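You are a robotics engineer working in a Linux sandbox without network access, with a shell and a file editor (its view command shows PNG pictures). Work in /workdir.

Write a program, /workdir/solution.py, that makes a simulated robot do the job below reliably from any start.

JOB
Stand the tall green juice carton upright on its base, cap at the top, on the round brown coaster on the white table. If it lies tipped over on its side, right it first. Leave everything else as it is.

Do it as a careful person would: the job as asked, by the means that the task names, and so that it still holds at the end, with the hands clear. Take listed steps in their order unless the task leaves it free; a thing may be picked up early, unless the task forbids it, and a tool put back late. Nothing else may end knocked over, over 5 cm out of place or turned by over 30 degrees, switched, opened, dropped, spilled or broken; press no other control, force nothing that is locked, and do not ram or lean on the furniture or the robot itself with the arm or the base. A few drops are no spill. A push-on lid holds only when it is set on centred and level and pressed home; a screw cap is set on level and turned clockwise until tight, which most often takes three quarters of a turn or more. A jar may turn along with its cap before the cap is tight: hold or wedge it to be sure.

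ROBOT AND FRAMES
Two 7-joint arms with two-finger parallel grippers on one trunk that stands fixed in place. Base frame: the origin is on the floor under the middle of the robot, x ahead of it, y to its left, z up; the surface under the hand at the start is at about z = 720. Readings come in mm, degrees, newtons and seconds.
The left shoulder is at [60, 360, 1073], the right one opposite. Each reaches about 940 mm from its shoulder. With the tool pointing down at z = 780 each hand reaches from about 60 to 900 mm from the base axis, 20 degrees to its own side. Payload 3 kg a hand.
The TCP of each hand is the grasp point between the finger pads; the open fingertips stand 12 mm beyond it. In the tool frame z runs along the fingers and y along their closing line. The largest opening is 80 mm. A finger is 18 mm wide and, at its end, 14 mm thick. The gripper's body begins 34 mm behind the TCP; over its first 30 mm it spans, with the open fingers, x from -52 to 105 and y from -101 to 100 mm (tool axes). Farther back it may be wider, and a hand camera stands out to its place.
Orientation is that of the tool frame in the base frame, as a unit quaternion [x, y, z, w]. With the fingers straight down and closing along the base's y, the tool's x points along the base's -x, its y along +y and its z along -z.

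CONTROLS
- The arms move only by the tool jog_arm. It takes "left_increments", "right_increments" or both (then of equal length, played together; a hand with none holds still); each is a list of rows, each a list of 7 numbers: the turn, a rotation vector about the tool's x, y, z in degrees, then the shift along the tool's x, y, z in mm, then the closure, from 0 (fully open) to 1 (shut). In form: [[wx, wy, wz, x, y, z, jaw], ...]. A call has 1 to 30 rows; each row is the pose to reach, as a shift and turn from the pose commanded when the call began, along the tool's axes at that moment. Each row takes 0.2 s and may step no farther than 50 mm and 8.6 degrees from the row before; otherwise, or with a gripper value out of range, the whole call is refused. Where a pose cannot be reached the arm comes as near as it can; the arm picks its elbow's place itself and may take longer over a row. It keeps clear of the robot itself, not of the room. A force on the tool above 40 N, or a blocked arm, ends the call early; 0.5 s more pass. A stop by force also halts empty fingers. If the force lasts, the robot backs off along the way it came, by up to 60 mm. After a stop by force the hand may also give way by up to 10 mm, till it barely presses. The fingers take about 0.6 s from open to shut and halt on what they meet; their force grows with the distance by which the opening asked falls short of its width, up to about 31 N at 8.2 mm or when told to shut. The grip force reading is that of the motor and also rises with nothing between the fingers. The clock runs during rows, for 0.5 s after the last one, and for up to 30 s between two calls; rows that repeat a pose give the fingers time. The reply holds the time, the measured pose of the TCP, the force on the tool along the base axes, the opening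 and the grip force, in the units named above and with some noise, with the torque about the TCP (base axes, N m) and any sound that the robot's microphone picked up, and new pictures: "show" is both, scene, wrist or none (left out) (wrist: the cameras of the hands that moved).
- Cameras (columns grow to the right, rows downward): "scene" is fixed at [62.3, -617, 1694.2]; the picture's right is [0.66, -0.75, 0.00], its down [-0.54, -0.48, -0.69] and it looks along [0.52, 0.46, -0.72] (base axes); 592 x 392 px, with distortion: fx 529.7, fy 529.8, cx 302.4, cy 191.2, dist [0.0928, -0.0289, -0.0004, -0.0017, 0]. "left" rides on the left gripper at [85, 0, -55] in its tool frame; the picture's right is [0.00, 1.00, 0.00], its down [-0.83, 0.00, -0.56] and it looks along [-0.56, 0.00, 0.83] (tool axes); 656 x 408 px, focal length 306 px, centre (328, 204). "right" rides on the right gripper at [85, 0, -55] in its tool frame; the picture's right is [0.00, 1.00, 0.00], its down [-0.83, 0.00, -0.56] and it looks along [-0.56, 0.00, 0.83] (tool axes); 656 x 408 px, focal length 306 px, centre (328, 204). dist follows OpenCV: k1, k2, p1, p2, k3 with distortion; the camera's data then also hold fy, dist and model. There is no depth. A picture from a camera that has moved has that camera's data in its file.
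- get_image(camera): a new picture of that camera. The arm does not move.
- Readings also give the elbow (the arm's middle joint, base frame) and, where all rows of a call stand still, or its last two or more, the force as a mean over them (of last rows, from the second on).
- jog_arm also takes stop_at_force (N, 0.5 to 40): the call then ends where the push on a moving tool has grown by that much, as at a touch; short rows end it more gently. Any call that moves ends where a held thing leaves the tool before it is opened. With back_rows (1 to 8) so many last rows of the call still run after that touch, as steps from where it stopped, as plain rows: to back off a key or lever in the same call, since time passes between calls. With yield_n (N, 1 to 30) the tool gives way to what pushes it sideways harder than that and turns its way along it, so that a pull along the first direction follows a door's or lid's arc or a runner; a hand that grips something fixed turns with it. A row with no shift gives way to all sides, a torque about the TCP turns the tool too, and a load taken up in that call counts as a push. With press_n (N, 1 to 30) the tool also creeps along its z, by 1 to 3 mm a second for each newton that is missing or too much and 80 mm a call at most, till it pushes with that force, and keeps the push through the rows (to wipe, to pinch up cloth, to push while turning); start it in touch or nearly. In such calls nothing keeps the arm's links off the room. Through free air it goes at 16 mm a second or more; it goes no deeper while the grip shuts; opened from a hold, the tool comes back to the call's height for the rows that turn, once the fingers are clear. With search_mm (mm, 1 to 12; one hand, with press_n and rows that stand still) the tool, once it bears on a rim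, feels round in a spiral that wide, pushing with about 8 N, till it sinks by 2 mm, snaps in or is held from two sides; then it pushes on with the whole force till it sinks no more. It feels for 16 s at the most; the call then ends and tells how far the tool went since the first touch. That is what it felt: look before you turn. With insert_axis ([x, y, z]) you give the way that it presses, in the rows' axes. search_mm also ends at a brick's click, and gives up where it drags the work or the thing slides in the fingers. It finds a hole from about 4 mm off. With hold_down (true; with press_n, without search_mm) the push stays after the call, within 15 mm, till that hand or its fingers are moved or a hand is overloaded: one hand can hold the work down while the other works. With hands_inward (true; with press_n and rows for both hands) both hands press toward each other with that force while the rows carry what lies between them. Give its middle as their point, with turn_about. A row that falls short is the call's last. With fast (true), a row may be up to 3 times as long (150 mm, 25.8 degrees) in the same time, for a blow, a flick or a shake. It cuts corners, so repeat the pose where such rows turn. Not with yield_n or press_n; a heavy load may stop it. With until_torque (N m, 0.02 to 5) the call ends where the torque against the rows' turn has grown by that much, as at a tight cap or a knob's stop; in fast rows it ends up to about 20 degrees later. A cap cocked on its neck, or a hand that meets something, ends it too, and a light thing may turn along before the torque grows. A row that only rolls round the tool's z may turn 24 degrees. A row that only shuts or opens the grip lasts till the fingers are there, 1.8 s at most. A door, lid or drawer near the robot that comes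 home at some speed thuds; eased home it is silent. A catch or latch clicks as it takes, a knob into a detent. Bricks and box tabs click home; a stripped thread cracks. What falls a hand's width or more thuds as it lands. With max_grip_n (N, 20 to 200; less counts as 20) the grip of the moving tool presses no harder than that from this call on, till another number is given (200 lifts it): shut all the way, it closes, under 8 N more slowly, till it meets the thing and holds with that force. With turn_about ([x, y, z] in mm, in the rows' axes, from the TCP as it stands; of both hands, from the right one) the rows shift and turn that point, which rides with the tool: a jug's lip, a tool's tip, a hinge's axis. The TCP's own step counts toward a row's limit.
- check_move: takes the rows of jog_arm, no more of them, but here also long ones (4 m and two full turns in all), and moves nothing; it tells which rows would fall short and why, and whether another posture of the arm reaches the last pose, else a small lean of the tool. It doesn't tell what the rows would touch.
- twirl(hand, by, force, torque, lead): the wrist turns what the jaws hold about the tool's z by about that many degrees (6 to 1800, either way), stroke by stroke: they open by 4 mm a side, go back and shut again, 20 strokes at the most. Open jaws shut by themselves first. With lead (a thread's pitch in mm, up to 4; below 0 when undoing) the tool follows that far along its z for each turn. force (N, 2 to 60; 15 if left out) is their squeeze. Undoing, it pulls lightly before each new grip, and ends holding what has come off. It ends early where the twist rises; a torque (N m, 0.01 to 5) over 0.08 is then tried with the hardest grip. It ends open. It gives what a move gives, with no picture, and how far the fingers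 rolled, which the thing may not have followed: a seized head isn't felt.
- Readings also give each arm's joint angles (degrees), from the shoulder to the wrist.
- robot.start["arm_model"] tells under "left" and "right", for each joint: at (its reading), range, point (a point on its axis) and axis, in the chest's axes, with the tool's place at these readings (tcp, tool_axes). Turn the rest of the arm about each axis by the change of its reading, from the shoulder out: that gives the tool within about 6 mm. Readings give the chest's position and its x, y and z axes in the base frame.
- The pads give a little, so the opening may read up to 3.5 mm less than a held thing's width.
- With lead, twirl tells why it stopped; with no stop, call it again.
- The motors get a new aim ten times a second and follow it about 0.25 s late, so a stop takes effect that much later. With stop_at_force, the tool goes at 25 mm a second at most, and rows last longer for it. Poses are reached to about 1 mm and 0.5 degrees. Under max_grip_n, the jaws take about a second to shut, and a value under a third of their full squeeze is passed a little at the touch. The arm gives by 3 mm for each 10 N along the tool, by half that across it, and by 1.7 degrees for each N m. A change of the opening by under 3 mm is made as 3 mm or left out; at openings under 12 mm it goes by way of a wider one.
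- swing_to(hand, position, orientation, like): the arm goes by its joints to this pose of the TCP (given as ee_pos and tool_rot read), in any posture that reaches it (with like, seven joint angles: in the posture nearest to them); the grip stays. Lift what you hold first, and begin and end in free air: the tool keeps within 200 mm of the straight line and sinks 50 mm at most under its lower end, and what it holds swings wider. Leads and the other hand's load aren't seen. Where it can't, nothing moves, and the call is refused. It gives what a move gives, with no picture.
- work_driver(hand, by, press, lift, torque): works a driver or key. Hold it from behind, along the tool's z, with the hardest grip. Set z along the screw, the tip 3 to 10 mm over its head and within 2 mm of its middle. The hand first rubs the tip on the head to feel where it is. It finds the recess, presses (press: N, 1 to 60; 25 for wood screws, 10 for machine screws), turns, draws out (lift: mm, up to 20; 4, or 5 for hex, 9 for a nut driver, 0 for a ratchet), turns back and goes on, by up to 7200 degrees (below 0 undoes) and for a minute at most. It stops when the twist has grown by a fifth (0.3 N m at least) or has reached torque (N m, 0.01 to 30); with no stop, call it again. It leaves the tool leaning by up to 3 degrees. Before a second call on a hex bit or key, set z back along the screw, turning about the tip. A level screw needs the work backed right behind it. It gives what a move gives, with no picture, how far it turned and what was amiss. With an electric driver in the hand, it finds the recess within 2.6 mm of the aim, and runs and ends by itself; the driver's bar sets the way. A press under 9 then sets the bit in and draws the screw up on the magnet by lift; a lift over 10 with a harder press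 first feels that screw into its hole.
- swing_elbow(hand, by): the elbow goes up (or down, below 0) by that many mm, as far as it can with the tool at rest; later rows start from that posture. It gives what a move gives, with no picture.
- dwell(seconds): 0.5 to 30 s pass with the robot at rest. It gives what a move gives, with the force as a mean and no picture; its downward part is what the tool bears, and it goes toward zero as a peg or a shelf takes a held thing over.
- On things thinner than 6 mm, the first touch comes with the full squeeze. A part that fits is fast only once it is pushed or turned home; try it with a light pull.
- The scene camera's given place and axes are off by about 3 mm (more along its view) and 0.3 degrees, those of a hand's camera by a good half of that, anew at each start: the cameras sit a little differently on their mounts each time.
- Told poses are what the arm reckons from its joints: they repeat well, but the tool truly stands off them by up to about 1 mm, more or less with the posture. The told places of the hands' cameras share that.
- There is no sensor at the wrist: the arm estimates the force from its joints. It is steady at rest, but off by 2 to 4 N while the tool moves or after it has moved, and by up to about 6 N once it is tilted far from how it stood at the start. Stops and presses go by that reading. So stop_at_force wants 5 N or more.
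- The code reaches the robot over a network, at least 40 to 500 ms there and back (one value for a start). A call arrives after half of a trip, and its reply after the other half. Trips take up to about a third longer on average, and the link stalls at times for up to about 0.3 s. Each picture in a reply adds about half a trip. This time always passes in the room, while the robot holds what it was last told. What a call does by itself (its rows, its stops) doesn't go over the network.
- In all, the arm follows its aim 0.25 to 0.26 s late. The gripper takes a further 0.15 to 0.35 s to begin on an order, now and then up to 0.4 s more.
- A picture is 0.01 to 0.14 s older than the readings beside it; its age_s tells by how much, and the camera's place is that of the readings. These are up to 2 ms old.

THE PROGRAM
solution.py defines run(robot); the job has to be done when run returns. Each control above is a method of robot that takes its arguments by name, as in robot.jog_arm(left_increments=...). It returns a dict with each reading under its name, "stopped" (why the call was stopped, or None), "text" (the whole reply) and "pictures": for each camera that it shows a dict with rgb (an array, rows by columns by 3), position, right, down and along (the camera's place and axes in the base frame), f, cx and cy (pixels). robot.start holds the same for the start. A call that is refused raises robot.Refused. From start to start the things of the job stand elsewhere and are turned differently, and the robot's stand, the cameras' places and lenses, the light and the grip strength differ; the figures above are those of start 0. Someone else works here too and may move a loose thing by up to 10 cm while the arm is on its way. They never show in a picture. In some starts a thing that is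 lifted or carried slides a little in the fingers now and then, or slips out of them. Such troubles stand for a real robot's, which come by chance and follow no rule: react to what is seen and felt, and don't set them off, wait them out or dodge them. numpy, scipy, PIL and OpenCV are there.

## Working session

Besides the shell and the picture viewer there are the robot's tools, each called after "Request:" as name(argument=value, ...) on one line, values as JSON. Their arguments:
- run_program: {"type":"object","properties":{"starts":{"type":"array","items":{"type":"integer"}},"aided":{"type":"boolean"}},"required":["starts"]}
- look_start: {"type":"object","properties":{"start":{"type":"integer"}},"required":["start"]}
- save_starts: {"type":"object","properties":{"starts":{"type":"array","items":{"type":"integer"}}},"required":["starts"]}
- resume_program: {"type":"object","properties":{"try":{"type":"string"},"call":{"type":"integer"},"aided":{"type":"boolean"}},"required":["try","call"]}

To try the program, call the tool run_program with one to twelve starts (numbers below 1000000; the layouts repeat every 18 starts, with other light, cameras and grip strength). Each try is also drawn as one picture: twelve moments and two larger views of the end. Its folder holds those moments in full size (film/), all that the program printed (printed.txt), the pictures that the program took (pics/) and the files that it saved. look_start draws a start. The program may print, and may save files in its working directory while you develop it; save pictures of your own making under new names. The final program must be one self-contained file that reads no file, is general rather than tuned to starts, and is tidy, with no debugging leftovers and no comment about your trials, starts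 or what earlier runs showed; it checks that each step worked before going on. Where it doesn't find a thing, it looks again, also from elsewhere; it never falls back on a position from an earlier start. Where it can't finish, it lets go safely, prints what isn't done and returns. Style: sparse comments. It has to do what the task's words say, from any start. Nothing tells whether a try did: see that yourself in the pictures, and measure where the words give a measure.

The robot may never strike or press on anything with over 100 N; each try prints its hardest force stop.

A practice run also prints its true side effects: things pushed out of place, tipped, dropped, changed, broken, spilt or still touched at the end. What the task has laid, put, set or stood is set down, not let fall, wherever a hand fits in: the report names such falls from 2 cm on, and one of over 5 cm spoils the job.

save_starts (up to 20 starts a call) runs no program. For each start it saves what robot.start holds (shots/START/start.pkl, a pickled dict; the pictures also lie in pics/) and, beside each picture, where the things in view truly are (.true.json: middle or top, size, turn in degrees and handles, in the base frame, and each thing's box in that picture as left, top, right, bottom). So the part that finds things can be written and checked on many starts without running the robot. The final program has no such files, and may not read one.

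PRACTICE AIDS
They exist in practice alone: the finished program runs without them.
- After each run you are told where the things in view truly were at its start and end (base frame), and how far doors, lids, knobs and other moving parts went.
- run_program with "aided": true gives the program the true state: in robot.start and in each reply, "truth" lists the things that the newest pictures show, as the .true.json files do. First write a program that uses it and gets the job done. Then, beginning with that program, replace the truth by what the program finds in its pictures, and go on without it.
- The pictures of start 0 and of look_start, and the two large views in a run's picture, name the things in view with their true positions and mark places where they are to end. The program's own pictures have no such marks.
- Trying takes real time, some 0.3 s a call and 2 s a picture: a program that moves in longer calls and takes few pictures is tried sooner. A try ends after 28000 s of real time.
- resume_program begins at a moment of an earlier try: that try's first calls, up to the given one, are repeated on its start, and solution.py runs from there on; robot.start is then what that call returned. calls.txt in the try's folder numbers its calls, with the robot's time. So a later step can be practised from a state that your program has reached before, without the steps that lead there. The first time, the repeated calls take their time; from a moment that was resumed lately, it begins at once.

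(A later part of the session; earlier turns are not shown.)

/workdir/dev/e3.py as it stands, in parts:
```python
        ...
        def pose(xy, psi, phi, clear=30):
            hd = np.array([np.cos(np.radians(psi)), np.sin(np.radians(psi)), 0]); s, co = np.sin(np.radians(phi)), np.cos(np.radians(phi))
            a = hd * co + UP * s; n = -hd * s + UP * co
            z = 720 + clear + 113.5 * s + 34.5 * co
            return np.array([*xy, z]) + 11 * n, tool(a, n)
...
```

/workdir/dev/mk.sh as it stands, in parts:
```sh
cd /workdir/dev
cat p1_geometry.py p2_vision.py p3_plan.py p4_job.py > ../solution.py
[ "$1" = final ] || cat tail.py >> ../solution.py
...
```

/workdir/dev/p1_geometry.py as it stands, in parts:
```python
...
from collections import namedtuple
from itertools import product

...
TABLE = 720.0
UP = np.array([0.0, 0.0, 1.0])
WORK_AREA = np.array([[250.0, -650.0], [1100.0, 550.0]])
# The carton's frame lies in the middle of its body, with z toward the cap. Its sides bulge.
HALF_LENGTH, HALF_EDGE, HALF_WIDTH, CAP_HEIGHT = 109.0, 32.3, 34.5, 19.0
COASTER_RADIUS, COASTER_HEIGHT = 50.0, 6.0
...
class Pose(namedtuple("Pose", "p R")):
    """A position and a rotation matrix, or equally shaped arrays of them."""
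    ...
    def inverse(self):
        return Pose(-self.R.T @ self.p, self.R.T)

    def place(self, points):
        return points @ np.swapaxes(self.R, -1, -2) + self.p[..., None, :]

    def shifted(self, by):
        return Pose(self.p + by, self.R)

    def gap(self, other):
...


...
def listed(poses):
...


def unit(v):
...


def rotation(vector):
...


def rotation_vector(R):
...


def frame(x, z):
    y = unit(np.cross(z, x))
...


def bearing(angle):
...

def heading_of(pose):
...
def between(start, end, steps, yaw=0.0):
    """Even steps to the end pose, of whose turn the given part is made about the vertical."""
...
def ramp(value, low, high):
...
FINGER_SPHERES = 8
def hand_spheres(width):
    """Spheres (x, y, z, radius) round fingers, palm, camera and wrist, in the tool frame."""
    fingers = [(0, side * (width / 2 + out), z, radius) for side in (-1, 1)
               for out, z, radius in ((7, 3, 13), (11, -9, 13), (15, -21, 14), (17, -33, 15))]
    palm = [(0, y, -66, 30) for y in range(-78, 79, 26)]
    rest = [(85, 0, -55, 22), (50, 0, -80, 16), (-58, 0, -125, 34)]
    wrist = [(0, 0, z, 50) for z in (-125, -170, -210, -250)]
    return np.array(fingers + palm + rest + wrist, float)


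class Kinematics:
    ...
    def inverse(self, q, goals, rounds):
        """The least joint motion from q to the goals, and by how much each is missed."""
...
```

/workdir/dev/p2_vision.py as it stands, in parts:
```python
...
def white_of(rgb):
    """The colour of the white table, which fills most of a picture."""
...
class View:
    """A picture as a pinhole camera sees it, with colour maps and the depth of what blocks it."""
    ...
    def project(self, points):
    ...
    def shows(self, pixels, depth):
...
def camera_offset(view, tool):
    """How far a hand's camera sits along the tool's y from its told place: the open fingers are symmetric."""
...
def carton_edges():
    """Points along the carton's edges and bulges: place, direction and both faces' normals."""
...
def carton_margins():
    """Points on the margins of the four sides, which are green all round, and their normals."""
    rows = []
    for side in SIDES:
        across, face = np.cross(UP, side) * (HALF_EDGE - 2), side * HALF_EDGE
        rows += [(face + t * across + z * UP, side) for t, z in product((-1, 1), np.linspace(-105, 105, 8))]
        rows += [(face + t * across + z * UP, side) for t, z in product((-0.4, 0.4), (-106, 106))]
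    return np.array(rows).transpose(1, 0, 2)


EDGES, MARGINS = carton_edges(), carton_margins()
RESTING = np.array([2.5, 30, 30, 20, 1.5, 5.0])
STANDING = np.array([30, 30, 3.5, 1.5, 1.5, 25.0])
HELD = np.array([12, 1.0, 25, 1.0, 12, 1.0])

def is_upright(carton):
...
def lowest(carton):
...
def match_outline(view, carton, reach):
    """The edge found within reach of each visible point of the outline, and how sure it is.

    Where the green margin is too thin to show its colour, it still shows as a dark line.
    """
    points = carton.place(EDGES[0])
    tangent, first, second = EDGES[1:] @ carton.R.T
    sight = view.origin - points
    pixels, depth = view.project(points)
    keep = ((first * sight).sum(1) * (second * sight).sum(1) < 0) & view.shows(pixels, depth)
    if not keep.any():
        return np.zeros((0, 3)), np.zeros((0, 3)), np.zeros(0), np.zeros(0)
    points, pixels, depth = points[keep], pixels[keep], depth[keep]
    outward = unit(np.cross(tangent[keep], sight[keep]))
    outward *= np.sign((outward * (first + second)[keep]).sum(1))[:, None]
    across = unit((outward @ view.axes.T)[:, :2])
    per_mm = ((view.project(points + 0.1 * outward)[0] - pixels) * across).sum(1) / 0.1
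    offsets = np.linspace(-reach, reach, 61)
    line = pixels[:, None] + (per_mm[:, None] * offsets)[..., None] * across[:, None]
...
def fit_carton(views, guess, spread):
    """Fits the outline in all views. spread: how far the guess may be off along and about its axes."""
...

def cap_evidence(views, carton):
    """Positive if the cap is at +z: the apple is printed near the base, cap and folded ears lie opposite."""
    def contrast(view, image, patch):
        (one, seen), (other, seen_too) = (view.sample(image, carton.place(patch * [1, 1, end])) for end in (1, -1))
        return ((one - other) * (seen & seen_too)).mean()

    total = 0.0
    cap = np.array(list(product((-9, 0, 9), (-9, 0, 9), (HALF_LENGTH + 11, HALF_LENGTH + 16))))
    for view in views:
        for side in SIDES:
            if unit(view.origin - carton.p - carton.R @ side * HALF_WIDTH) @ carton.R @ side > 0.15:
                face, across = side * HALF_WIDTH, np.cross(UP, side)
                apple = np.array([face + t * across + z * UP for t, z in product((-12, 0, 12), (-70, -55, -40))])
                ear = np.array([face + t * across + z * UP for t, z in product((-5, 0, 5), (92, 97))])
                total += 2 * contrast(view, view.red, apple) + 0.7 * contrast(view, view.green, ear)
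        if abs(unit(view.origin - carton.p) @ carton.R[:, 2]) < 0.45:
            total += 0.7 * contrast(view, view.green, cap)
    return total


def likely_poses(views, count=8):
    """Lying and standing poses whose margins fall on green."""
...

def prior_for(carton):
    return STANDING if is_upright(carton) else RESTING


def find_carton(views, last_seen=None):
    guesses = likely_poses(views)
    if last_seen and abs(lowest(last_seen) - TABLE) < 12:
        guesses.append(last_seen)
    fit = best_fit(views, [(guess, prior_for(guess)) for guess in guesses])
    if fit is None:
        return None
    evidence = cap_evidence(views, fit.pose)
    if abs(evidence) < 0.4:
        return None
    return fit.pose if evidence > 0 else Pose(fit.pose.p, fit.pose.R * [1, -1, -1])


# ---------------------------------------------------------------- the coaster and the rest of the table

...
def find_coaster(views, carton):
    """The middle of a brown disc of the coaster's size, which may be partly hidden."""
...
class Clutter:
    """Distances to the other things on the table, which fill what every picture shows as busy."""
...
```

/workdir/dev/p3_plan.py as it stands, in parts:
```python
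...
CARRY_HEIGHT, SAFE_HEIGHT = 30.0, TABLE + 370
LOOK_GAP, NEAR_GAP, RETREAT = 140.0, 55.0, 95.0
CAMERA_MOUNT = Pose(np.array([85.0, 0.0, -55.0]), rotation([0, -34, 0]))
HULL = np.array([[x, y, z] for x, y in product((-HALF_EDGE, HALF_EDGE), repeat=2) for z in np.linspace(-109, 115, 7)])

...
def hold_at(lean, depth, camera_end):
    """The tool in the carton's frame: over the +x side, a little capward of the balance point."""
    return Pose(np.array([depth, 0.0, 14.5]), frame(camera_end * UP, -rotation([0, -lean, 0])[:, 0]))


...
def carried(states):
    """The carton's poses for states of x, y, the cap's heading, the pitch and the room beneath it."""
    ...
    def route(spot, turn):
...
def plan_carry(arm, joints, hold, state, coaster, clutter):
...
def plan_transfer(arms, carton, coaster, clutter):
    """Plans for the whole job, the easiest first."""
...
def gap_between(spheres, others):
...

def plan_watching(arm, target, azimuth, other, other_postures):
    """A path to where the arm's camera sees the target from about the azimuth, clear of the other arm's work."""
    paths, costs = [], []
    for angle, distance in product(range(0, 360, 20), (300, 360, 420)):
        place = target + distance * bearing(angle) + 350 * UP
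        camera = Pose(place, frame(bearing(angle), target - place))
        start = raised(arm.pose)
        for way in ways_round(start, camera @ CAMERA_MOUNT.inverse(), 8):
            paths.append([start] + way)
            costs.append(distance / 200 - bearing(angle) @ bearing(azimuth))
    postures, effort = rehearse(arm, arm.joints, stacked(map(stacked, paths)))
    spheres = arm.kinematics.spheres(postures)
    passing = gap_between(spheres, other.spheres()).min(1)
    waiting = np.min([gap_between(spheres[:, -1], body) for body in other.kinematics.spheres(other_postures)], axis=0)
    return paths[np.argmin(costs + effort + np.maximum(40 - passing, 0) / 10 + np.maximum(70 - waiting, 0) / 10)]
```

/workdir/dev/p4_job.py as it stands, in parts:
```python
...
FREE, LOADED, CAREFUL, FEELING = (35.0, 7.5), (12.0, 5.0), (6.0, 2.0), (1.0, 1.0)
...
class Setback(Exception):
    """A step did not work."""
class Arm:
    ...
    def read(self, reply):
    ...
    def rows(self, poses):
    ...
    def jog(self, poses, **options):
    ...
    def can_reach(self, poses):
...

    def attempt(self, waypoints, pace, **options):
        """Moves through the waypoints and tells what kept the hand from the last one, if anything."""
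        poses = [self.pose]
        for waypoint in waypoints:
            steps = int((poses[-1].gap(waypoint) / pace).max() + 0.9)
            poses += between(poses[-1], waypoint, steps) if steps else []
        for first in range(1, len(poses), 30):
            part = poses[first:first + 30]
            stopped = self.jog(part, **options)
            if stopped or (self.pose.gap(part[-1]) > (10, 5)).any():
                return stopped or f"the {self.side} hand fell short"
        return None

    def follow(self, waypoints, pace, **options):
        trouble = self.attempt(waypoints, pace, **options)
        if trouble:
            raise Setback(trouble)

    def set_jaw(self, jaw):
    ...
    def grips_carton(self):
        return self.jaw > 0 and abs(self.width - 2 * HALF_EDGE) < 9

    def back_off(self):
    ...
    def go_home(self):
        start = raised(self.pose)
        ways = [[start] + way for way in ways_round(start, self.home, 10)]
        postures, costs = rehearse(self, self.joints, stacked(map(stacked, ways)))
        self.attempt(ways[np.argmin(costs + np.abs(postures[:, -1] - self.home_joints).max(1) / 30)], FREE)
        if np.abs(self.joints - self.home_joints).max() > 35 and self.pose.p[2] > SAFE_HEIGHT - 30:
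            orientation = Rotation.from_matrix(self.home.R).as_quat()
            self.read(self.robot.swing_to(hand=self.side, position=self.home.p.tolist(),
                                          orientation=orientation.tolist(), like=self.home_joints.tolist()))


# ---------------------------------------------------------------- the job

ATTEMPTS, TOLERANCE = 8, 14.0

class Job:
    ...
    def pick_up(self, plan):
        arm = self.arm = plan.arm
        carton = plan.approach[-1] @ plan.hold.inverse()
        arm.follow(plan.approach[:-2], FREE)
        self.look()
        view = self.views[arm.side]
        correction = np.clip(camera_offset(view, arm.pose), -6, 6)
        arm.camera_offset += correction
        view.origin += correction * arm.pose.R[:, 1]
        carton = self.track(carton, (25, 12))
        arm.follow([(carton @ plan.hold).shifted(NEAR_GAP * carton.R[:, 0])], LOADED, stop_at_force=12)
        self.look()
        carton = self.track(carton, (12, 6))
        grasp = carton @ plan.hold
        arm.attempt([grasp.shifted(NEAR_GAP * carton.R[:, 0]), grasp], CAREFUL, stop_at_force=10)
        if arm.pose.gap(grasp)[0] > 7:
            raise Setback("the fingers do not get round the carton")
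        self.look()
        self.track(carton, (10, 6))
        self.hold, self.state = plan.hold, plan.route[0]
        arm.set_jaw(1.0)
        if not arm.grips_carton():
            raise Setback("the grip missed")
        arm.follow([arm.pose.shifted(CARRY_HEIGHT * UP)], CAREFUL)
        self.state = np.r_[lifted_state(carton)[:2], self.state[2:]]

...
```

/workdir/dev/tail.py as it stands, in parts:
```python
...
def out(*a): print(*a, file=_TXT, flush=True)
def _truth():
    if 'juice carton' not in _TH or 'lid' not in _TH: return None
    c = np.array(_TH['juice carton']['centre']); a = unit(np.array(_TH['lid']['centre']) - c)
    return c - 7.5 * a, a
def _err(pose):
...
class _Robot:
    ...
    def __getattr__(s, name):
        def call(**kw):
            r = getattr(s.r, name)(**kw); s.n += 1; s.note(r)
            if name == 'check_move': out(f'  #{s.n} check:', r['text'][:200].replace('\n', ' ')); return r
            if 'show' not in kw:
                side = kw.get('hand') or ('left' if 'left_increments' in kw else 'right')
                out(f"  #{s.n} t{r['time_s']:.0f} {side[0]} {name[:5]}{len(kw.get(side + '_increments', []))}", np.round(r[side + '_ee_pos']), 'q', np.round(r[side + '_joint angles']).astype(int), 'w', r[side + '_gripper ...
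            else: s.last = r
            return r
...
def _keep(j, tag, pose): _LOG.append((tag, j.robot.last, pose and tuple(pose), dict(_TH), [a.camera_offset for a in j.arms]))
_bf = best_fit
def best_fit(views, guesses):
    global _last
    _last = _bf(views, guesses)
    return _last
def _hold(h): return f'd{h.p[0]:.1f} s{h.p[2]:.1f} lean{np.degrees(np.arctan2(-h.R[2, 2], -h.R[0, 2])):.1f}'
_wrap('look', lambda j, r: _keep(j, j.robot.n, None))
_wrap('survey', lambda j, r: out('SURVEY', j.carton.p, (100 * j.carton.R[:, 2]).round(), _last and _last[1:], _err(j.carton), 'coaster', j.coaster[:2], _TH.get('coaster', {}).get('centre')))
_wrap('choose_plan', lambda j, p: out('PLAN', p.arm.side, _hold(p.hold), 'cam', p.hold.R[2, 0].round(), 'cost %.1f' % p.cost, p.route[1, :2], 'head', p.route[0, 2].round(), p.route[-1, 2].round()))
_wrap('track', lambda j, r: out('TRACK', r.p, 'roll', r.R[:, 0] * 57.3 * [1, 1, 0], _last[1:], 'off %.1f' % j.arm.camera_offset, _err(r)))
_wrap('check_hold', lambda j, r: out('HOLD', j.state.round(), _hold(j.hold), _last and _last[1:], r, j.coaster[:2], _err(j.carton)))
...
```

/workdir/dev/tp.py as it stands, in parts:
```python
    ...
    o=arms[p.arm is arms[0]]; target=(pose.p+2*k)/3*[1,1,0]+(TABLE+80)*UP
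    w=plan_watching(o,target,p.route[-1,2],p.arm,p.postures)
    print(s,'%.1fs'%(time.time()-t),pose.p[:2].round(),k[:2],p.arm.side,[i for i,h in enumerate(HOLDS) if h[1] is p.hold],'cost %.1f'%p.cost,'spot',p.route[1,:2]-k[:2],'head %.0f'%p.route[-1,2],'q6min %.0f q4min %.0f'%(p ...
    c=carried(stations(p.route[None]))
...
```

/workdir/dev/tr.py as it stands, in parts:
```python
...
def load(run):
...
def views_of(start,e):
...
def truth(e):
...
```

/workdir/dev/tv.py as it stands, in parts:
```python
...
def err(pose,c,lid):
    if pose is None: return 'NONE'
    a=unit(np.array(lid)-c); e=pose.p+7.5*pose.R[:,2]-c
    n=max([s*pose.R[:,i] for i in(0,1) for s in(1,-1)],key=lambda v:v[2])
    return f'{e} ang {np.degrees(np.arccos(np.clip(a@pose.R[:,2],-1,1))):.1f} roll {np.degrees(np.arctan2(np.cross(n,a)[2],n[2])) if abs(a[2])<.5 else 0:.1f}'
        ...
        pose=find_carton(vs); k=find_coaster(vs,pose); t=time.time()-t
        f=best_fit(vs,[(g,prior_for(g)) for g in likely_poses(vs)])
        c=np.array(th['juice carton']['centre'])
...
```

View /tmp/a.png

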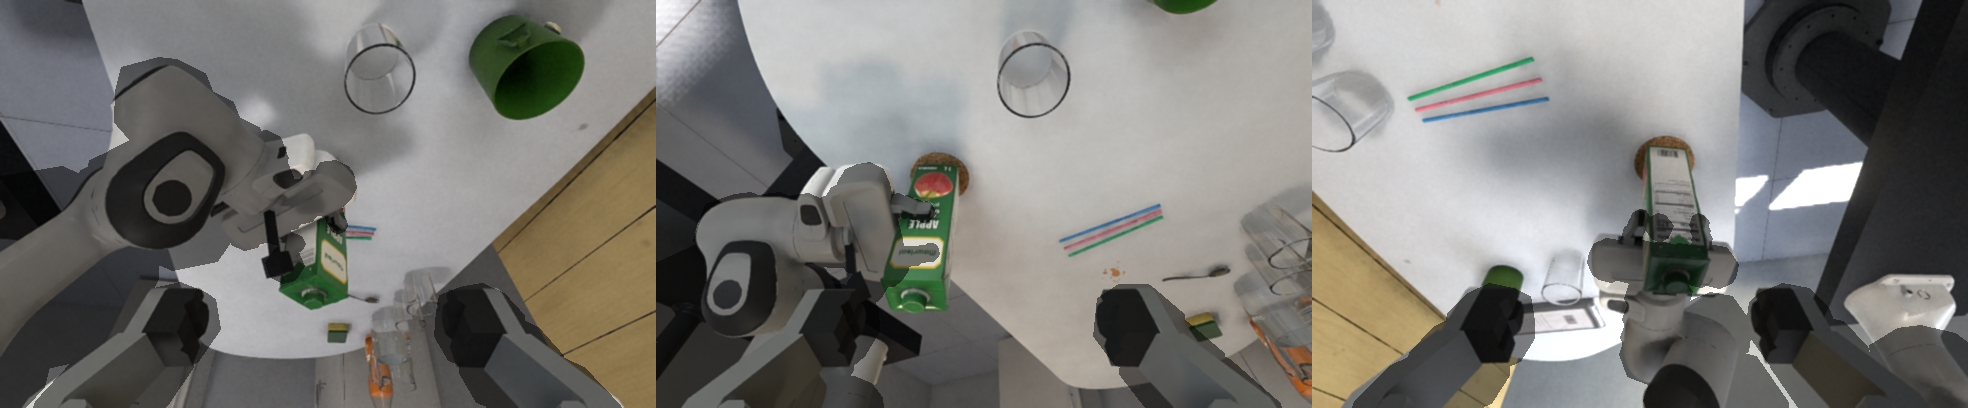

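```bash
cd /workdir/dev; cat > cal.py <<'E'
import tv
from tr import *
data=[]
for run in ('007_start0','007_start6','007_start9'):
    start,L=load(run)
    for n,e in L.items():
        r=e[1]; c,a=truth(e); base=c-109*a
        held=[s for s in('left','right') if r[s+'_gripper_width']<75]
        V=views_of(start,e); vs=[V['left'],V['right']]
        if held:
            t=Rotation.from_quat(r[held[0]+'_tool_rot']).as_matrix(); x=np.cross(t[:,1],a); x*=-np.sign(x@t[:,2]); kind='H90' if a[2]>.9 else 'H'
        elif a[2]>.9: continue
        else: x=UP; kind='R'
        if run[-1]=='9' and kind=='R': continue
        data.append((kind,vs,base,a,x))
for HL,HE,HW in ((109,32.3,34.5),(111,32.3,34.5),(111,32.3,33.3),(111,32.8,33.8),(112,32.8,33.8),(111,31.8,33.5)):
    tv.HALF_LENGTH,tv.HALF_EDGE,tv.HALF_WIDTH=HL,HE,HW; tv.EDGES=tv.carton_edges()
    res={}
    for kind,vs,base,a,x in data:
        g=Pose(base+HL*a,frame(x,a)); f=tv.fit_carton(vs,g@Pose(np.array([1,0,-3.]),np.eye(3)),RESTING if kind=='R' else HELD)
        d=g.inverse()@f.pose; res.setdefault(kind,[]).append([*d.p,*rotation_vector(d.R),f.hits,f.misses])
    print(HL,HE,HW)
    for k,v in res.items(): print('  ',k,len(v),np.mean(v,0),np.std(v,0)[:6])
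E
python3 cal.py
```

```text
109 32.3 34.5
   R 12 [ 0.9  1.   0.7 -0.3 -0.2  0.  67.   8.3] [0.9 1.  3.6 0.3 0.5 1.1]
   H 21 [-1.4  0.1  0.7  0.  -0.7  0.1 37.2  7. ] [1.4 0.2 2.5 0.3 0.7 0.1]
   H90 17 [-0.1 -0.1  3.6  0.2 -0.5  0.1 38.  12.3] [1.1 0.2 1.  0.2 0.4 0.1]
111 32.3 34.5
   R 12 [ 0.4  0.7 -1.  -0.2 -0.4 -0.3 65.7  8.8] [1.  0.8 2.9 0.2 0.5 1.1]
   H 21 [-1.6  0.2 -0.9  0.1 -0.5  0.1 36.   7.6] [1.2 0.2 1.5 0.3 0.6 0.1]
   H90 17 [-0.  -0.2 -0.5  0.2 -0.4  0.1 38.1 11.9] [1.  0.1 0.8 0.2 0.4 0.1]
111 32.3 33.3
   R 12 [ 0.4  0.8 -0.9 -0.2 -0.4 -0.7 66.3  8.6] [1.  0.8 2.8 0.2 0.5 0.7]
   H 21 [-1.6  0.2 -0.9  0.1 -0.5  0.1 37.2  7.2] [1.2 0.2 1.4 0.3 0.6 0.1]
   H90 17 [-0.  -0.2 -0.5  0.2 -0.4  0.1 38.2 11.8] [1.  0.2 0.8 0.2 0.4 0.1]
111 32.8 33.8
   R 12 [-0.7  0.6 -0.4 -0.2 -0.4 -0.3 66.2  8.9] [0.6 0.7 2.1 0.2 0.3 0.3]
   H 21 [-2.7  0.2 -0.8  0.2 -0.2  0.1 37.3  7.9] [1.2 0.2 1.4 0.3 0.7 0.1]
   H90 17 [-1.  -0.2 -0.7  0.2 -0.3  0.1 37.1 12.5] [1.2 0.2 1.1 0.3 0.5 0.1]
112 32.8 33.8
   R 12 [-0.7  0.4 -1.  -0.1 -0.7  0.2 65.8  9.8] [0.7 0.8 1.8 0.2 0.3 1.4]
   H 21 [-2.8  0.3 -1.4  0.2 -0.2  0.1 37.6  7.5] [1.2 0.3 1.6 0.4 0.7 0.1]
   H90 17 [-0.9 -0.2 -2.6  0.2 -0.4  0.1 37.2 12.4] [1.2 0.2 1.1 0.2 0.4 0.1]
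111 31.8 33.5
   R 12 [ 1.4  1.  -1.4 -0.2 -0.4 -0.6 66.6  8.9] [1.5 1.  3.5 0.1 0.5 1.1]
   H 21 [-0.5  0.2 -1.1  0.1 -0.7  0.1 37.   7. ] [1.2 0.2 2.  0.3 0.7 0.1]
   H90 17 [ 0.6 -0.2 -0.2  0.1 -0.3  0.1 39.1 11.1] [0.8 0.1 1.  0.2 0.3 0.1]
```

```bash
cd /workdir/dev; python3 - <<'E'
def sub(f,*pairs):
    s=open(f).read()
    for a,b in pairs:
        if isinstance(a,tuple): a=s[s.index(a[0]):s.index(a[1])]
        assert a in s,a
        s=s.replace(a,b)
    open(f,'w').write(s)
open('sub.py','w').write('''def sub(f,*pairs):
    s=open(f).read()
    for a,b in pairs:
        if isinstance(a,tuple): a=s[s.index(a[0]):s.index(a[1]) if a[1] else None]
        assert a in s,a
        s=s.replace(a,b)
    open(f,'w').write(s)
''')
sub('p1_geometry.py',("109.0, 32.3, 34.5, 19.0","111.0, 32.4, 34.0, 11.0"),("(-58, 0, -125, 34)","(-60, 0, -130, 42)"))
sub('p2_vision.py',
("""    sight = view.origin - points
    pixels, depth = view.project(points)
    keep = ((first * sight).sum(1) * (second * sight).sum(1) < 0) & view.shows(pixels, depth)
""","""    sight = unit(view.origin - points)
    pixels, depth = view.project(points)
    facing = np.sort([(first * sight).sum(1), (second * sight).sum(1)], axis=0)
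    keep = (facing[0] < 0) & (facing[1] > GRAZING) & view.shows(pixels, depth)
"""),
("RESTING = np","GRAZING = 0.2  # a side seen flatter than this mirrors the room\nRESTING = np"),
("np.linspace(-105, 105, 8)","np.linspace(-107, 107, 8)"),("(-106, 106)","(-108, 108)"),
("(HALF_LENGTH + 11, HALF_LENGTH + 16)","(HALF_LENGTH + 7, HALF_LENGTH + 10)"),
(('def best_fit','def cap_evidence'),'''def best_fit(views, guesses, spread=None, least=12):
    """The best supported fit, with a slight preference for the earlier guesses."""
    fits = [fit_carton(views, guess, spread or (STANDING if is_upright(guess) else RESTING)) for guess in guesses]
    fits = [fit for fit in fits if fit.hits >= max(least, 1.5 * fit.misses)]
    return fits[np.argmax([fit.hits - fit.misses - 2 * i for i, fit in enumerate(fits)])].pose if fits else None


'''),
(('def prior_for','# ---------------------------------------------------------------- the coaster'),'''def find_carton(views, last_seen=None):
    guesses = [last_seen] if last_seen and abs(lowest(last_seen) - TABLE) < 12 else []
    carton = best_fit(views, guesses + likely_poses(views), least=30)
    evidence = cap_evidence(views, carton) if carton else 0.0
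    if abs(evidence) < 0.4:
        return None
    return carton if evidence > 0 else Pose(carton.p, carton.R * [1, -1, -1])


'''),
("RESTING = np.array([2.5, 30, 30, 20, 1.5, 5.0])","RESTING = (2.5, 30, 30, 20, 1.5, 5)"),
("STANDING = np.array([30, 30, 3.5, 1.5, 1.5, 25.0])","STANDING = (30, 30, 3.5, 1.5, 1.5, 25)"),
("HELD = np.array([12, 1.0, 25, 1.0, 12, 1.0])","HELD = (12, 1, 25, 1, 12, 1)"))
sub('p3_plan.py',("[depth, 0.0, 14.5]","[depth, 0.0, 12.5]"),
("HULL = np.array([[x, y, z] for x, y in product((-HALF_EDGE, HALF_EDGE), repeat=2) for z in np.linspace(-109, 115, 7)])",
 "HULL = np.array(list(product((-1, 1), (-1, 1), np.linspace(-1, 1.05, 7)))) * [HALF_EDGE, HALF_EDGE, HALF_LENGTH]"),
("""def plan_watching(arm, target, azimuth, other, other_postures):
    \"\"\"A path to where the arm's camera sees the target from about the azimuth, clear of the other arm's work.\"\"\"
    paths, costs = [], []
""","""def plan_watching(arm, target, other, other_postures):
    \"\"\"A path to where the arm's camera sees the target, clear of the other arm and not hidden by it at the end.\"\"\"
    bodies = other.kinematics.spheres(other_postures)
    paths, costs = [], []
"""),
("""        place = target + distance * bearing(angle) + 350 * UP
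        camera = Pose(place, frame(bearing(angle), target - place))
""","""        place = target + distance * bearing(angle) + 430 * UP
        camera = Pose(place, frame(bearing(angle), target + 80 * UP - place))
        sight = np.c_[np.linspace(place, target, 20), np.zeros(20)]
        hidden = ramp(gap_between(sight, np.vstack(bodies[-4:])), 60, -10) ** 2
"""),
("costs.append(distance / 200 - bearing(angle) @ bearing(azimuth))","costs.append(distance / 200 + np.linalg.norm(way[-1].p - start.p) / 800 + 4 * hidden)"),
("for body in other.kinematics.spheres(other_postures)]","for body in bodies]"))
sub('p4_job.py',
(('    def attempt','    def follow'),'''    def attempt(self, waypoints, pace, **options):
        """Moves through the waypoints and tells what kept the hand from the last one, if anything."""
        while waypoints:
            poses = [self.pose]
            for waypoint in waypoints:
                steps = int((poses[-1].gap(waypoint) / pace).max() + 0.9)
                poses += between(poses[-1], waypoint, steps) if steps else []
            now, waypoints = poses[1:31], poses[31:]
            stopped = now and self.jog(now, **options)
            if stopped or (now and (self.pose.gap(now[-1]) > (10, 5)).any()):
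                return stopped or f"the {self.side} hand fell short"
        return None

'''),
("abs(self.width - 2 * HALF_EDGE) < 9","abs(self.width - 2 * HALF_EDGE - 1) < 7"),
("""            orientation = Rotation.from_matrix(self.home.R).as_quat()
            self.read(self.robot.swing_to(hand=self.side, position=self.home.p.tolist(),
                                          orientation=orientation.tolist(), like=self.home_joints.tolist()))
""","""            orientation = Rotation.from_matrix(self.home.R).as_quat()
            with suppress(self.robot.Refused):
                self.read(self.robot.swing_to(hand=self.side, position=self.home.p.tolist(),
                                              orientation=orientation.tolist(), like=self.home_joints.tolist()))
"""))
sub('p1_geometry.py',("from itertools","from contextlib import suppress\nfrom itertools"))
s=open('p4_job.py').read()
s=s[:s.index('ATTEMPTS, TOL')]+'''ATTEMPTS, TOLERANCE, HOVER_HEIGHT = 10, 14.0, COASTER_HEIGHT + 14


class Job:
    def __init__(self, robot):
        self.robot = robot
        self.arms = [Arm(robot, "left"), Arm(robot, "right")]
        self.white = {name: white_of(picture["rgb"]) for name, picture in robot.start["pictures"].items()}
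        self.views, self.carton, self.coaster = {}, None, None
        self.arm, self.hold, self.state = None, None, None
        self.regrips = 0

    def other(self, arm):
        return self.arms[arm is self.arms[0]]

    def look(self, show="wrist"):
        left, right = (arm.rows([arm.pose]) for arm in self.arms)
        reply = self.robot.jog_arm(**left, **right, show=show)
        for arm in self.arms:
            arm.read(reply)
        self.views = {}
        for name, picture in reply["pictures"].items():
            spheres = [arm.spheres()[:FINGER_SPHERES if arm.side == name else None] for arm in self.arms]
            self.views[name] = View(picture, self.white[name], np.vstack(spheres), 7.0 if name == "scene" else 1.5)
        for arm in self.arms:
            self.views[arm.side].origin += arm.camera_offset * arm.pose.R[:, 1]
        return list(self.views.values())

    def watch(self, arm, target, other_postures):
        arm.attempt(plan_watching(arm, target, self.other(arm), other_postures), FREE)

    def survey(self):
        """Finds carton and coaster, from further viewpoints if need be."""
        middle = np.r_[WORK_AREA.mean(0), TABLE]
        viewpoints = [(arm, middle + [ahead, side * aside, 0])
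                      for ahead, aside in ((0, 50), (170, 130), (-170, 130), (50, 380))
                      for arm, side in zip(self.arms, (1, -1))]
        carton = coaster = None
        for arm, target in [(None, None)] + viewpoints:
            if arm:
                self.watch(arm, target, self.other(arm).joints[None])
            views = self.look("both")
            carton = find_carton(views, self.carton) or carton
            found = find_coaster(views, carton)
            coaster = coaster if found is None else found
            if carton and coaster is None and self.covers_coaster(carton):
                coaster = self.coaster
            if carton and coaster is not None:
                self.carton, self.coaster = carton, coaster
                return
        raise Setback("the carton is not found" if carton is None else "the coaster is not found")

    def covers_coaster(self, carton):
        if self.coaster is None or is_upright(carton):
            return False
        return (np.abs(carton.inverse().place(self.coaster[None])) < [60, 60, HALF_LENGTH]).all()

    def is_done(self):
        base = self.carton.p - HALF_LENGTH * self.carton.R[:, 2]
        return self.carton.R[2, 2] > np.cos(np.radians(5)) and np.linalg.norm(base[:2] - self.coaster[:2]) < TOLERANCE

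    def clutter(self):
        return Clutter(list(self.views.values()), self.carton, self.coaster)

    def choose(self, plans):
        """The easiest plan that the arm confirms, with the other hand placed to watch it."""
        for plan in plans[:15]:
            self.watch(self.other(plan.arm), self.coaster, plan.postures)
            if plan.arm.can_reach(plan.approach + plan.path[:-3:2] + plan.path[-3:]):
                return plan
        raise Setback("the carton or the coaster is out of reach")

    def track(self, allowed):
        """Fits the resting carton anew, which must still be about where it was."""
        carton = best_fit(list(self.views.values()), [self.carton])
        if carton is None or (carton.gap(self.carton) > allowed).any():
            raise Setback("the carton is not where it was")
        self.carton = carton

    def reach_round(self, plan):
        """Brings the open fingers round the carton, with a look at each step."""
        arm = self.arm = plan.arm
        self.carton = plan.approach[-1] @ plan.hold.inverse()
        arm.follow(plan.approach[:-2], FREE)
        self.look()
        view = self.views[arm.side]
        correction = np.clip(camera_offset(view, arm.pose), -6, 6)
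        arm.camera_offset += correction
        view.origin += correction * arm.pose.R[:, 1]
        self.track((25, 12))
        arm.follow([(self.carton @ plan.hold).shifted(NEAR_GAP * self.carton.R[:, 0])], LOADED, stop_at_force=12)
        self.look()
        self.track((12, 6))
        grasp = self.carton @ plan.hold
        arm.attempt([grasp.shifted(NEAR_GAP * self.carton.R[:, 0]), grasp], CAREFUL, stop_at_force=10)
        if arm.pose.gap(grasp)[0] > 7:
            raise Setback("the fingers do not get round the carton")
        self.look()
        self.track((10, 6))

    def pick_up(self, plan):
        """Grips and lifts; gives the hold as seen before the lift."""
        self.hold, self.state = plan.hold, np.r_[self.carton.p[:2], plan.route[0, 2:]]
        self.arm.set_jaw(1.0)
        self.check_hold()
        self.arm.follow([self.arm.pose.shifted(CARRY_HEIGHT * UP)], CAREFUL)
        return self.hold

    def check_hold(self):
        """Sees how the carton now sits in the fingers; tells whether it and the coaster were seen."""
        views, tool = self.look(), self.arm.pose
        if not self.arm.grips_carton():
            raise Setback("the carton is not in the fingers")
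        guesses = [(tool @ self.hold.inverse()).shifted(-slide * UP) for slide in (0, 14, 28)]
        guesses += [tool @ Pose(np.zeros(3), rotation([0, pivot, 0])) @ self.hold.inverse() for pivot in (-12, 12)]
        carton = best_fit(views, guesses, HELD)
        if carton:
            seen, midplane = carton.inverse() @ tool, np.array([1, 0, 1])
            self.hold = Pose(seen.p * midplane, frame(seen.R[:, 0] * midplane, seen.R[:, 2] * midplane))
        self.carton = tool @ self.hold.inverse()
        coaster = find_coaster(views, self.carton)
        self.coaster = self.coaster if coaster is None else coaster
        return carton is not None and coaster is not None

    def path_to(self, state):
        return listed(carried(np.linspace(self.state, state, 5)) @ self.hold)

    def carry(self, plan, first_hold):
        """Takes the carton to just over the coaster in short legs, with a look after each."""
        corners, corrections = list(plan.route[1:]), 0
        for _ in range(80):
            seen = self.check_hold()
            slide, pivot = self.hold.p[0] - first_hold.p[0], self.hold.gap(first_hold)[1]
            if self.state[3] < 45 and (slide > 6 + 2 * self.regrips or pivot > 12 + 2 * self.regrips):
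                self.regrips += 1
                raise Setback("the carton has shifted in the fingers")
            if np.linalg.norm(self.coaster[:2] - plan.route[-1, :2]) > 15:
                self.look("both")
                plan = self.choose(plan_carry(self.arm, self.arm.joints, self.hold, self.state, self.coaster, self.clutter()))
                corners, corrections = list(plan.route[1:]), 0
                continue
            while corners and np.abs(corners[0] - self.state).max() < 1:
                corners.pop(0)
            if corners:
                shift = 50 if self.state[3] > 0 else 80
                legs = np.ceil(np.abs((corners[0] - self.state) / [shift, shift, 70, 31, 50]).max())
                state, pace = self.state + (corners[0] - self.state) / legs, LOADED
            else:
                state, pace = np.r_[self.coaster[:2], self.state[2], 90, HOVER_HEIGHT], CAREFUL
                corrections += 1
                if corrections > 4 or (seen and (self.carton.gap(carried(state)) < (4, 1.5)).all()):
                    return
            self.arm.follow(self.path_to(state), pace)
            self.state = state
        raise Setback("the carton does not get to the coaster")

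    def lower(self):
        """Lowers the carton until something takes its weight."""
        arm = self.arm
        load, room = arm.force[2], lowest(arm.pose @ self.hold.inverse()) - TABLE
        arm.attempt([arm.pose.shifted(-(room + 10) * UP)], FEELING, stop_at_force=8)
        for _ in range(6):
            if arm.force[2] > min(load + 6, -2) or not arm.grips_carton():
                break
            arm.jog([arm.pose.shifted(-0.8 * UP)])

    def set_down(self):
        self.lower()
        self.check_hold()
        if lowest(self.carton) > self.coaster[2] + 8:
            raise Setback("the carton does not come to rest on the coaster")
        self.arm.set_jaw(0.0)
        self.arm.back_off()
        self.arm = None

    def let_go(self):
        """Puts down what is held, lying or standing, and takes the hand away."""
        arm, self.arm = self.arm, self.arm
        if arm is None:
            return
        arm.set_jaw(arm.jaw)
        if arm.grips_carton() and 0 < self.state[3] < 90:
            arm.attempt(self.path_to(np.r_[self.state[:3], 90.0 * (self.state[3] > 45), CARRY_HEIGHT]), LOADED)
        if arm.grips_carton():
            self.lower()
        if arm.width > 50:
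            arm.set_jaw(0.0)
        arm.back_off()
        arm.set_jaw(0.0)
        arm.go_home()
        self.arm = None

    def transfer(self):
        plan = self.choose(plan_transfer(self.arms, self.carton, self.coaster, self.clutter()))
        self.reach_round(plan)
        self.carry(plan, self.pick_up(plan))
        self.set_down()


def run(robot):
    job = Job(robot)
    for attempts_left in range(ATTEMPTS, -1, -1):
        try:
            job.survey()
            if job.is_done():
                print("The carton stands on the coaster.")
                return
            if attempts_left:
                job.transfer()
        except (Setback, robot.Refused) as trouble:
            print(f"Setback: {trouble}")
            job.let_go()
    print("Not done: the carton does not stand on the coaster.")
'''
s=s.replace("arm, self.arm = self.arm, self.arm\n","arm = self.arm\n")
open('p4_job.py','w').write(s)
sub('tail.py',(('_bf = best_fit','def _hold'),'''_fc, _fits, _last = fit_carton, [], None
def fit_carton(*a):
    f = _fc(*a); _fits.append(f); return f
_bf = best_fit
def best_fit(*a, **k):
    global _last
    _fits.clear(); p = _bf(*a, **k)
    _last = next((f for f in _fits if f.pose is p), None) or (None, 'NONE', [f[1:] for f in _fits])
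    return p
'''),("'choose_plan'","'choose'"),
("out('TRACK', r.p, 'roll', r.R[:, 0] * 57.3 * [1, 1, 0], _last[1:], 'off %.1f' % j.arm.camera_offset, _err(r))","out('TRACK', j.carton.p, 'roll', j.carton.R[:2, 0] * 57.3, _last[1:], 'off %.1f' % j.arm.camera_offset, _err(j.carton))"),
("r['stopped'] or ''","(r['stopped'] or '')[:90]"))
sub('tv.py',("f=best_fit(vs,[(g,prior_for(g)) for g in likely_poses(vs)])","f=pose and fit_carton(vs,pose,RESTING)"),("pose.p+7.5*","pose.p+5.5*"))
sub('tail.py',("c - 7.5 * a","c - 5.5 * a"))
sub('tr.py',("c-7.5*a","c-5.5*a"))
sub('tp.py',("w=plan_watching(o,target,p.route[-1,2],p.arm,p.postures)","w=plan_watching(o,k,p.arm,p.postures); sp=p.arm.kinematics.spheres(p.postures[-4:]).reshape(-1,4); vis=gap_between(np.c_[np.linspace((w[-1]@CAMERA_MOUNT).p,k,20),np.zeros(20)],sp)"),("'%.0f'%heading_of(w[-1])","'%.0f vis %.0f'%(heading_of(w[-1]),vis)"))
E
python3 tv.py; python3 tp.py $(seq 0 17) | cut -d' ' -f1,6-
```

```text
0 [-0.3 -1.3  0. ] ang 0.4 roll -0.6 (87, 5) 4.3 coaster [ 0. -1.] 1.5s
1 [-0.2 -2.2  0.8] ang 0.4 roll 0.3 (116, 16) 4.0 coaster [ 1. -2.] 1.6s
2 [ 0.6 -0.5  1.2] ang 0.2 roll -0.5 (110, 14) 5.4 coaster [1. 0.] 1.6s
3 [-4.4 -1.5  0.2] ang 0.4 roll 0.0 (90, 11) 3.8 coaster [-3.  2.] 1.5s
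4 [-0.  -2.3 -0.9] ang 0.3 roll -0.5 (139, 8) 5.0 coaster [ 0. -2.] 1.3s
5 [-2.5 -0.   1.3] ang 1.0 roll 0.4 (107, 13) 4.9 coaster [-1.  0.] 1.2s
6 [-0.3 -1.1 -1. ] ang 0.8 roll -0.8 (115, 8) 5.4 coaster [ 0. -2.] 1.2s
7 [-0.8 -0.1 -0. ] ang 0.3 roll -0.3 (114, 2) 5.1 coaster [-2.  0.] 1.2s
8 [-1.8  0.5  1.9] ang 0.3 roll 1.0 (125, 5) 5.8 coaster [0. 1.] 1.2s
9 [-0.3 -0.8 -2.5] ang 0.6 roll -3.2 (108, 22) 1.9 coaster [1. 1.] 1.2s
10 [-2.  -2.6  0.5] ang 0.4 roll -0.7 (115, 8) 3.9 coaster [-3. -1.] 1.2s
11 [-0.6  0.4  1. ] ang 0.8 roll 0.6 (106, 5) 4.0 coaster [0. 1.] 1.1s
12 [ 1.  -2.2  0.1] ang 0.5 roll -0.0 (97, 1) 4.8 coaster [ 2. -2.] 1.3s
13 [-0.4  0.  -1.3] ang 0.3 roll -0.2 (97, 4) 2.9 coaster [-2.  1.] 1.2s
14 [0.3 0.1 0.7] ang 0.6 roll 0.4 (91, 35) 3.5 coaster [1. 0.] 1.3s
15 [ 0.6 -1.1  0.1] ang 0.3 roll -0.1 (125, 15) 3.2 coaster [ 0. -2.] 1.3s
16 [-3.2 -2.4  1.3] ang 0.6 roll -0.6 (143, 8) 5.4 coaster [-3. -1.] 1.3s
17 [-0.2 -0.8  0.6] ang 0.1 roll -1.5 (74, 17) 3.2 coaster [ 1. -2.] 1.2s
0  14.] right [2] cost 2.6 spot [  0. -50.] head -30 q6min 34 q4min 27 watch [ 762.  148. 1111.] 40 vis 24
1 [ 722. -200.] right [2] cost 2.0 spot [-50.   86.6] head -75 q6min 38 q4min 52 watch [ 778.  118. 1127.] 80 vis -7
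2 [572. -44.] right [2] cost 1.3 spot [-25.  -43.3] head -60 q6min 26 q4min 76 watch [ 732.   90. 1111.] 40 vis 12
3 [ 638. -190.] right [2] cost 1.3 spot [-86.6  50. ] head -75 q6min 24 q4min 76 watch [ 694.  128. 1127.] 80 vis -7
4 -54.] right [2] cost 1.9 spot [ 43.3 -25. ] head -270 q6min 27 q4min 67 watch [ 568.  152. 1111.] 80 vis 65
5  -4.] right [2] cost 2.3 spot [-43.3 -25. ] head -61 q6min 34 q4min 39 watch [ 743.  177. 1111.] 60 vis -6
6 522. -104.] right [0] cost 1.2 spot [43.3 25. ] head 104 q6min 21 q4min 72 watch [ 558.  102. 1111.] 80 vis 56
7 [ 484. -120.] right [0] cost 1.3 spot [50.  0.] head 105 q6min 17 q4min 94 watch [ 448.   86. 1111.] 100 vis 64
8 -66.] right [3] cost 2.4 spot [100.   0.] head 105 q6min 29 q4min 72 watch [ 516.  140. 1111.] 100 vis 72
9 [ 724. -208.] right [2] cost 2.6 spot [43.3 25. ] head -45 q6min 39 q4min 73 watch [ 668.  110. 1127.] 100 vis -6
10  -8.] right [2] cost 2.1 spot [129.9 -75. ] head -60 q6min 39 q4min 70 watch [ 643.  173. 1111.] 60 vis -6
11 [ 578. -152.] right [2] cost 1.8 spot [43.3 25. ] head -269 q6min 30 q4min 52 watch [ 542.   54. 1111.] 100 vis 65
12 [ 666. -116.] right [2] cost 1.4 spot [0. 0.] head -60 q6min 37 q4min 75 watch [ 610.  202. 1127.] 100 vis -5
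13 -18.] right [0] cost 1.4 spot [ 25.  -43.3] head 105 q6min 30 q4min 45 watch [ 584.  188. 1111.] 100 vis 64
14 [ 672. -180.] right [2] cost 1.7 spot [ 0. 50.] head -60 q6min 36 q4min 75 watch [ 616.  138. 1127.] 100 vis -6
15 [ 552. -120.] right [2] cost 3.1 spot [-86.6  50. ] head -90 q6min 20 q4min 39 watch [ 714.  160. 1127.] 60 vis -4
16 488. -122.] right [2] cost 2.4 spot [86.6 50. ] head -91 q6min 29 q4min 60 watch [ 432.  196. 1127.] 100 vis -53
17 [608. -38.] right [0] cost 2.3 spot [ 50.  -86.6] head 105 q6min 30 q4min 77 watch [ 644.  168. 1111.] 80 vis 55
```

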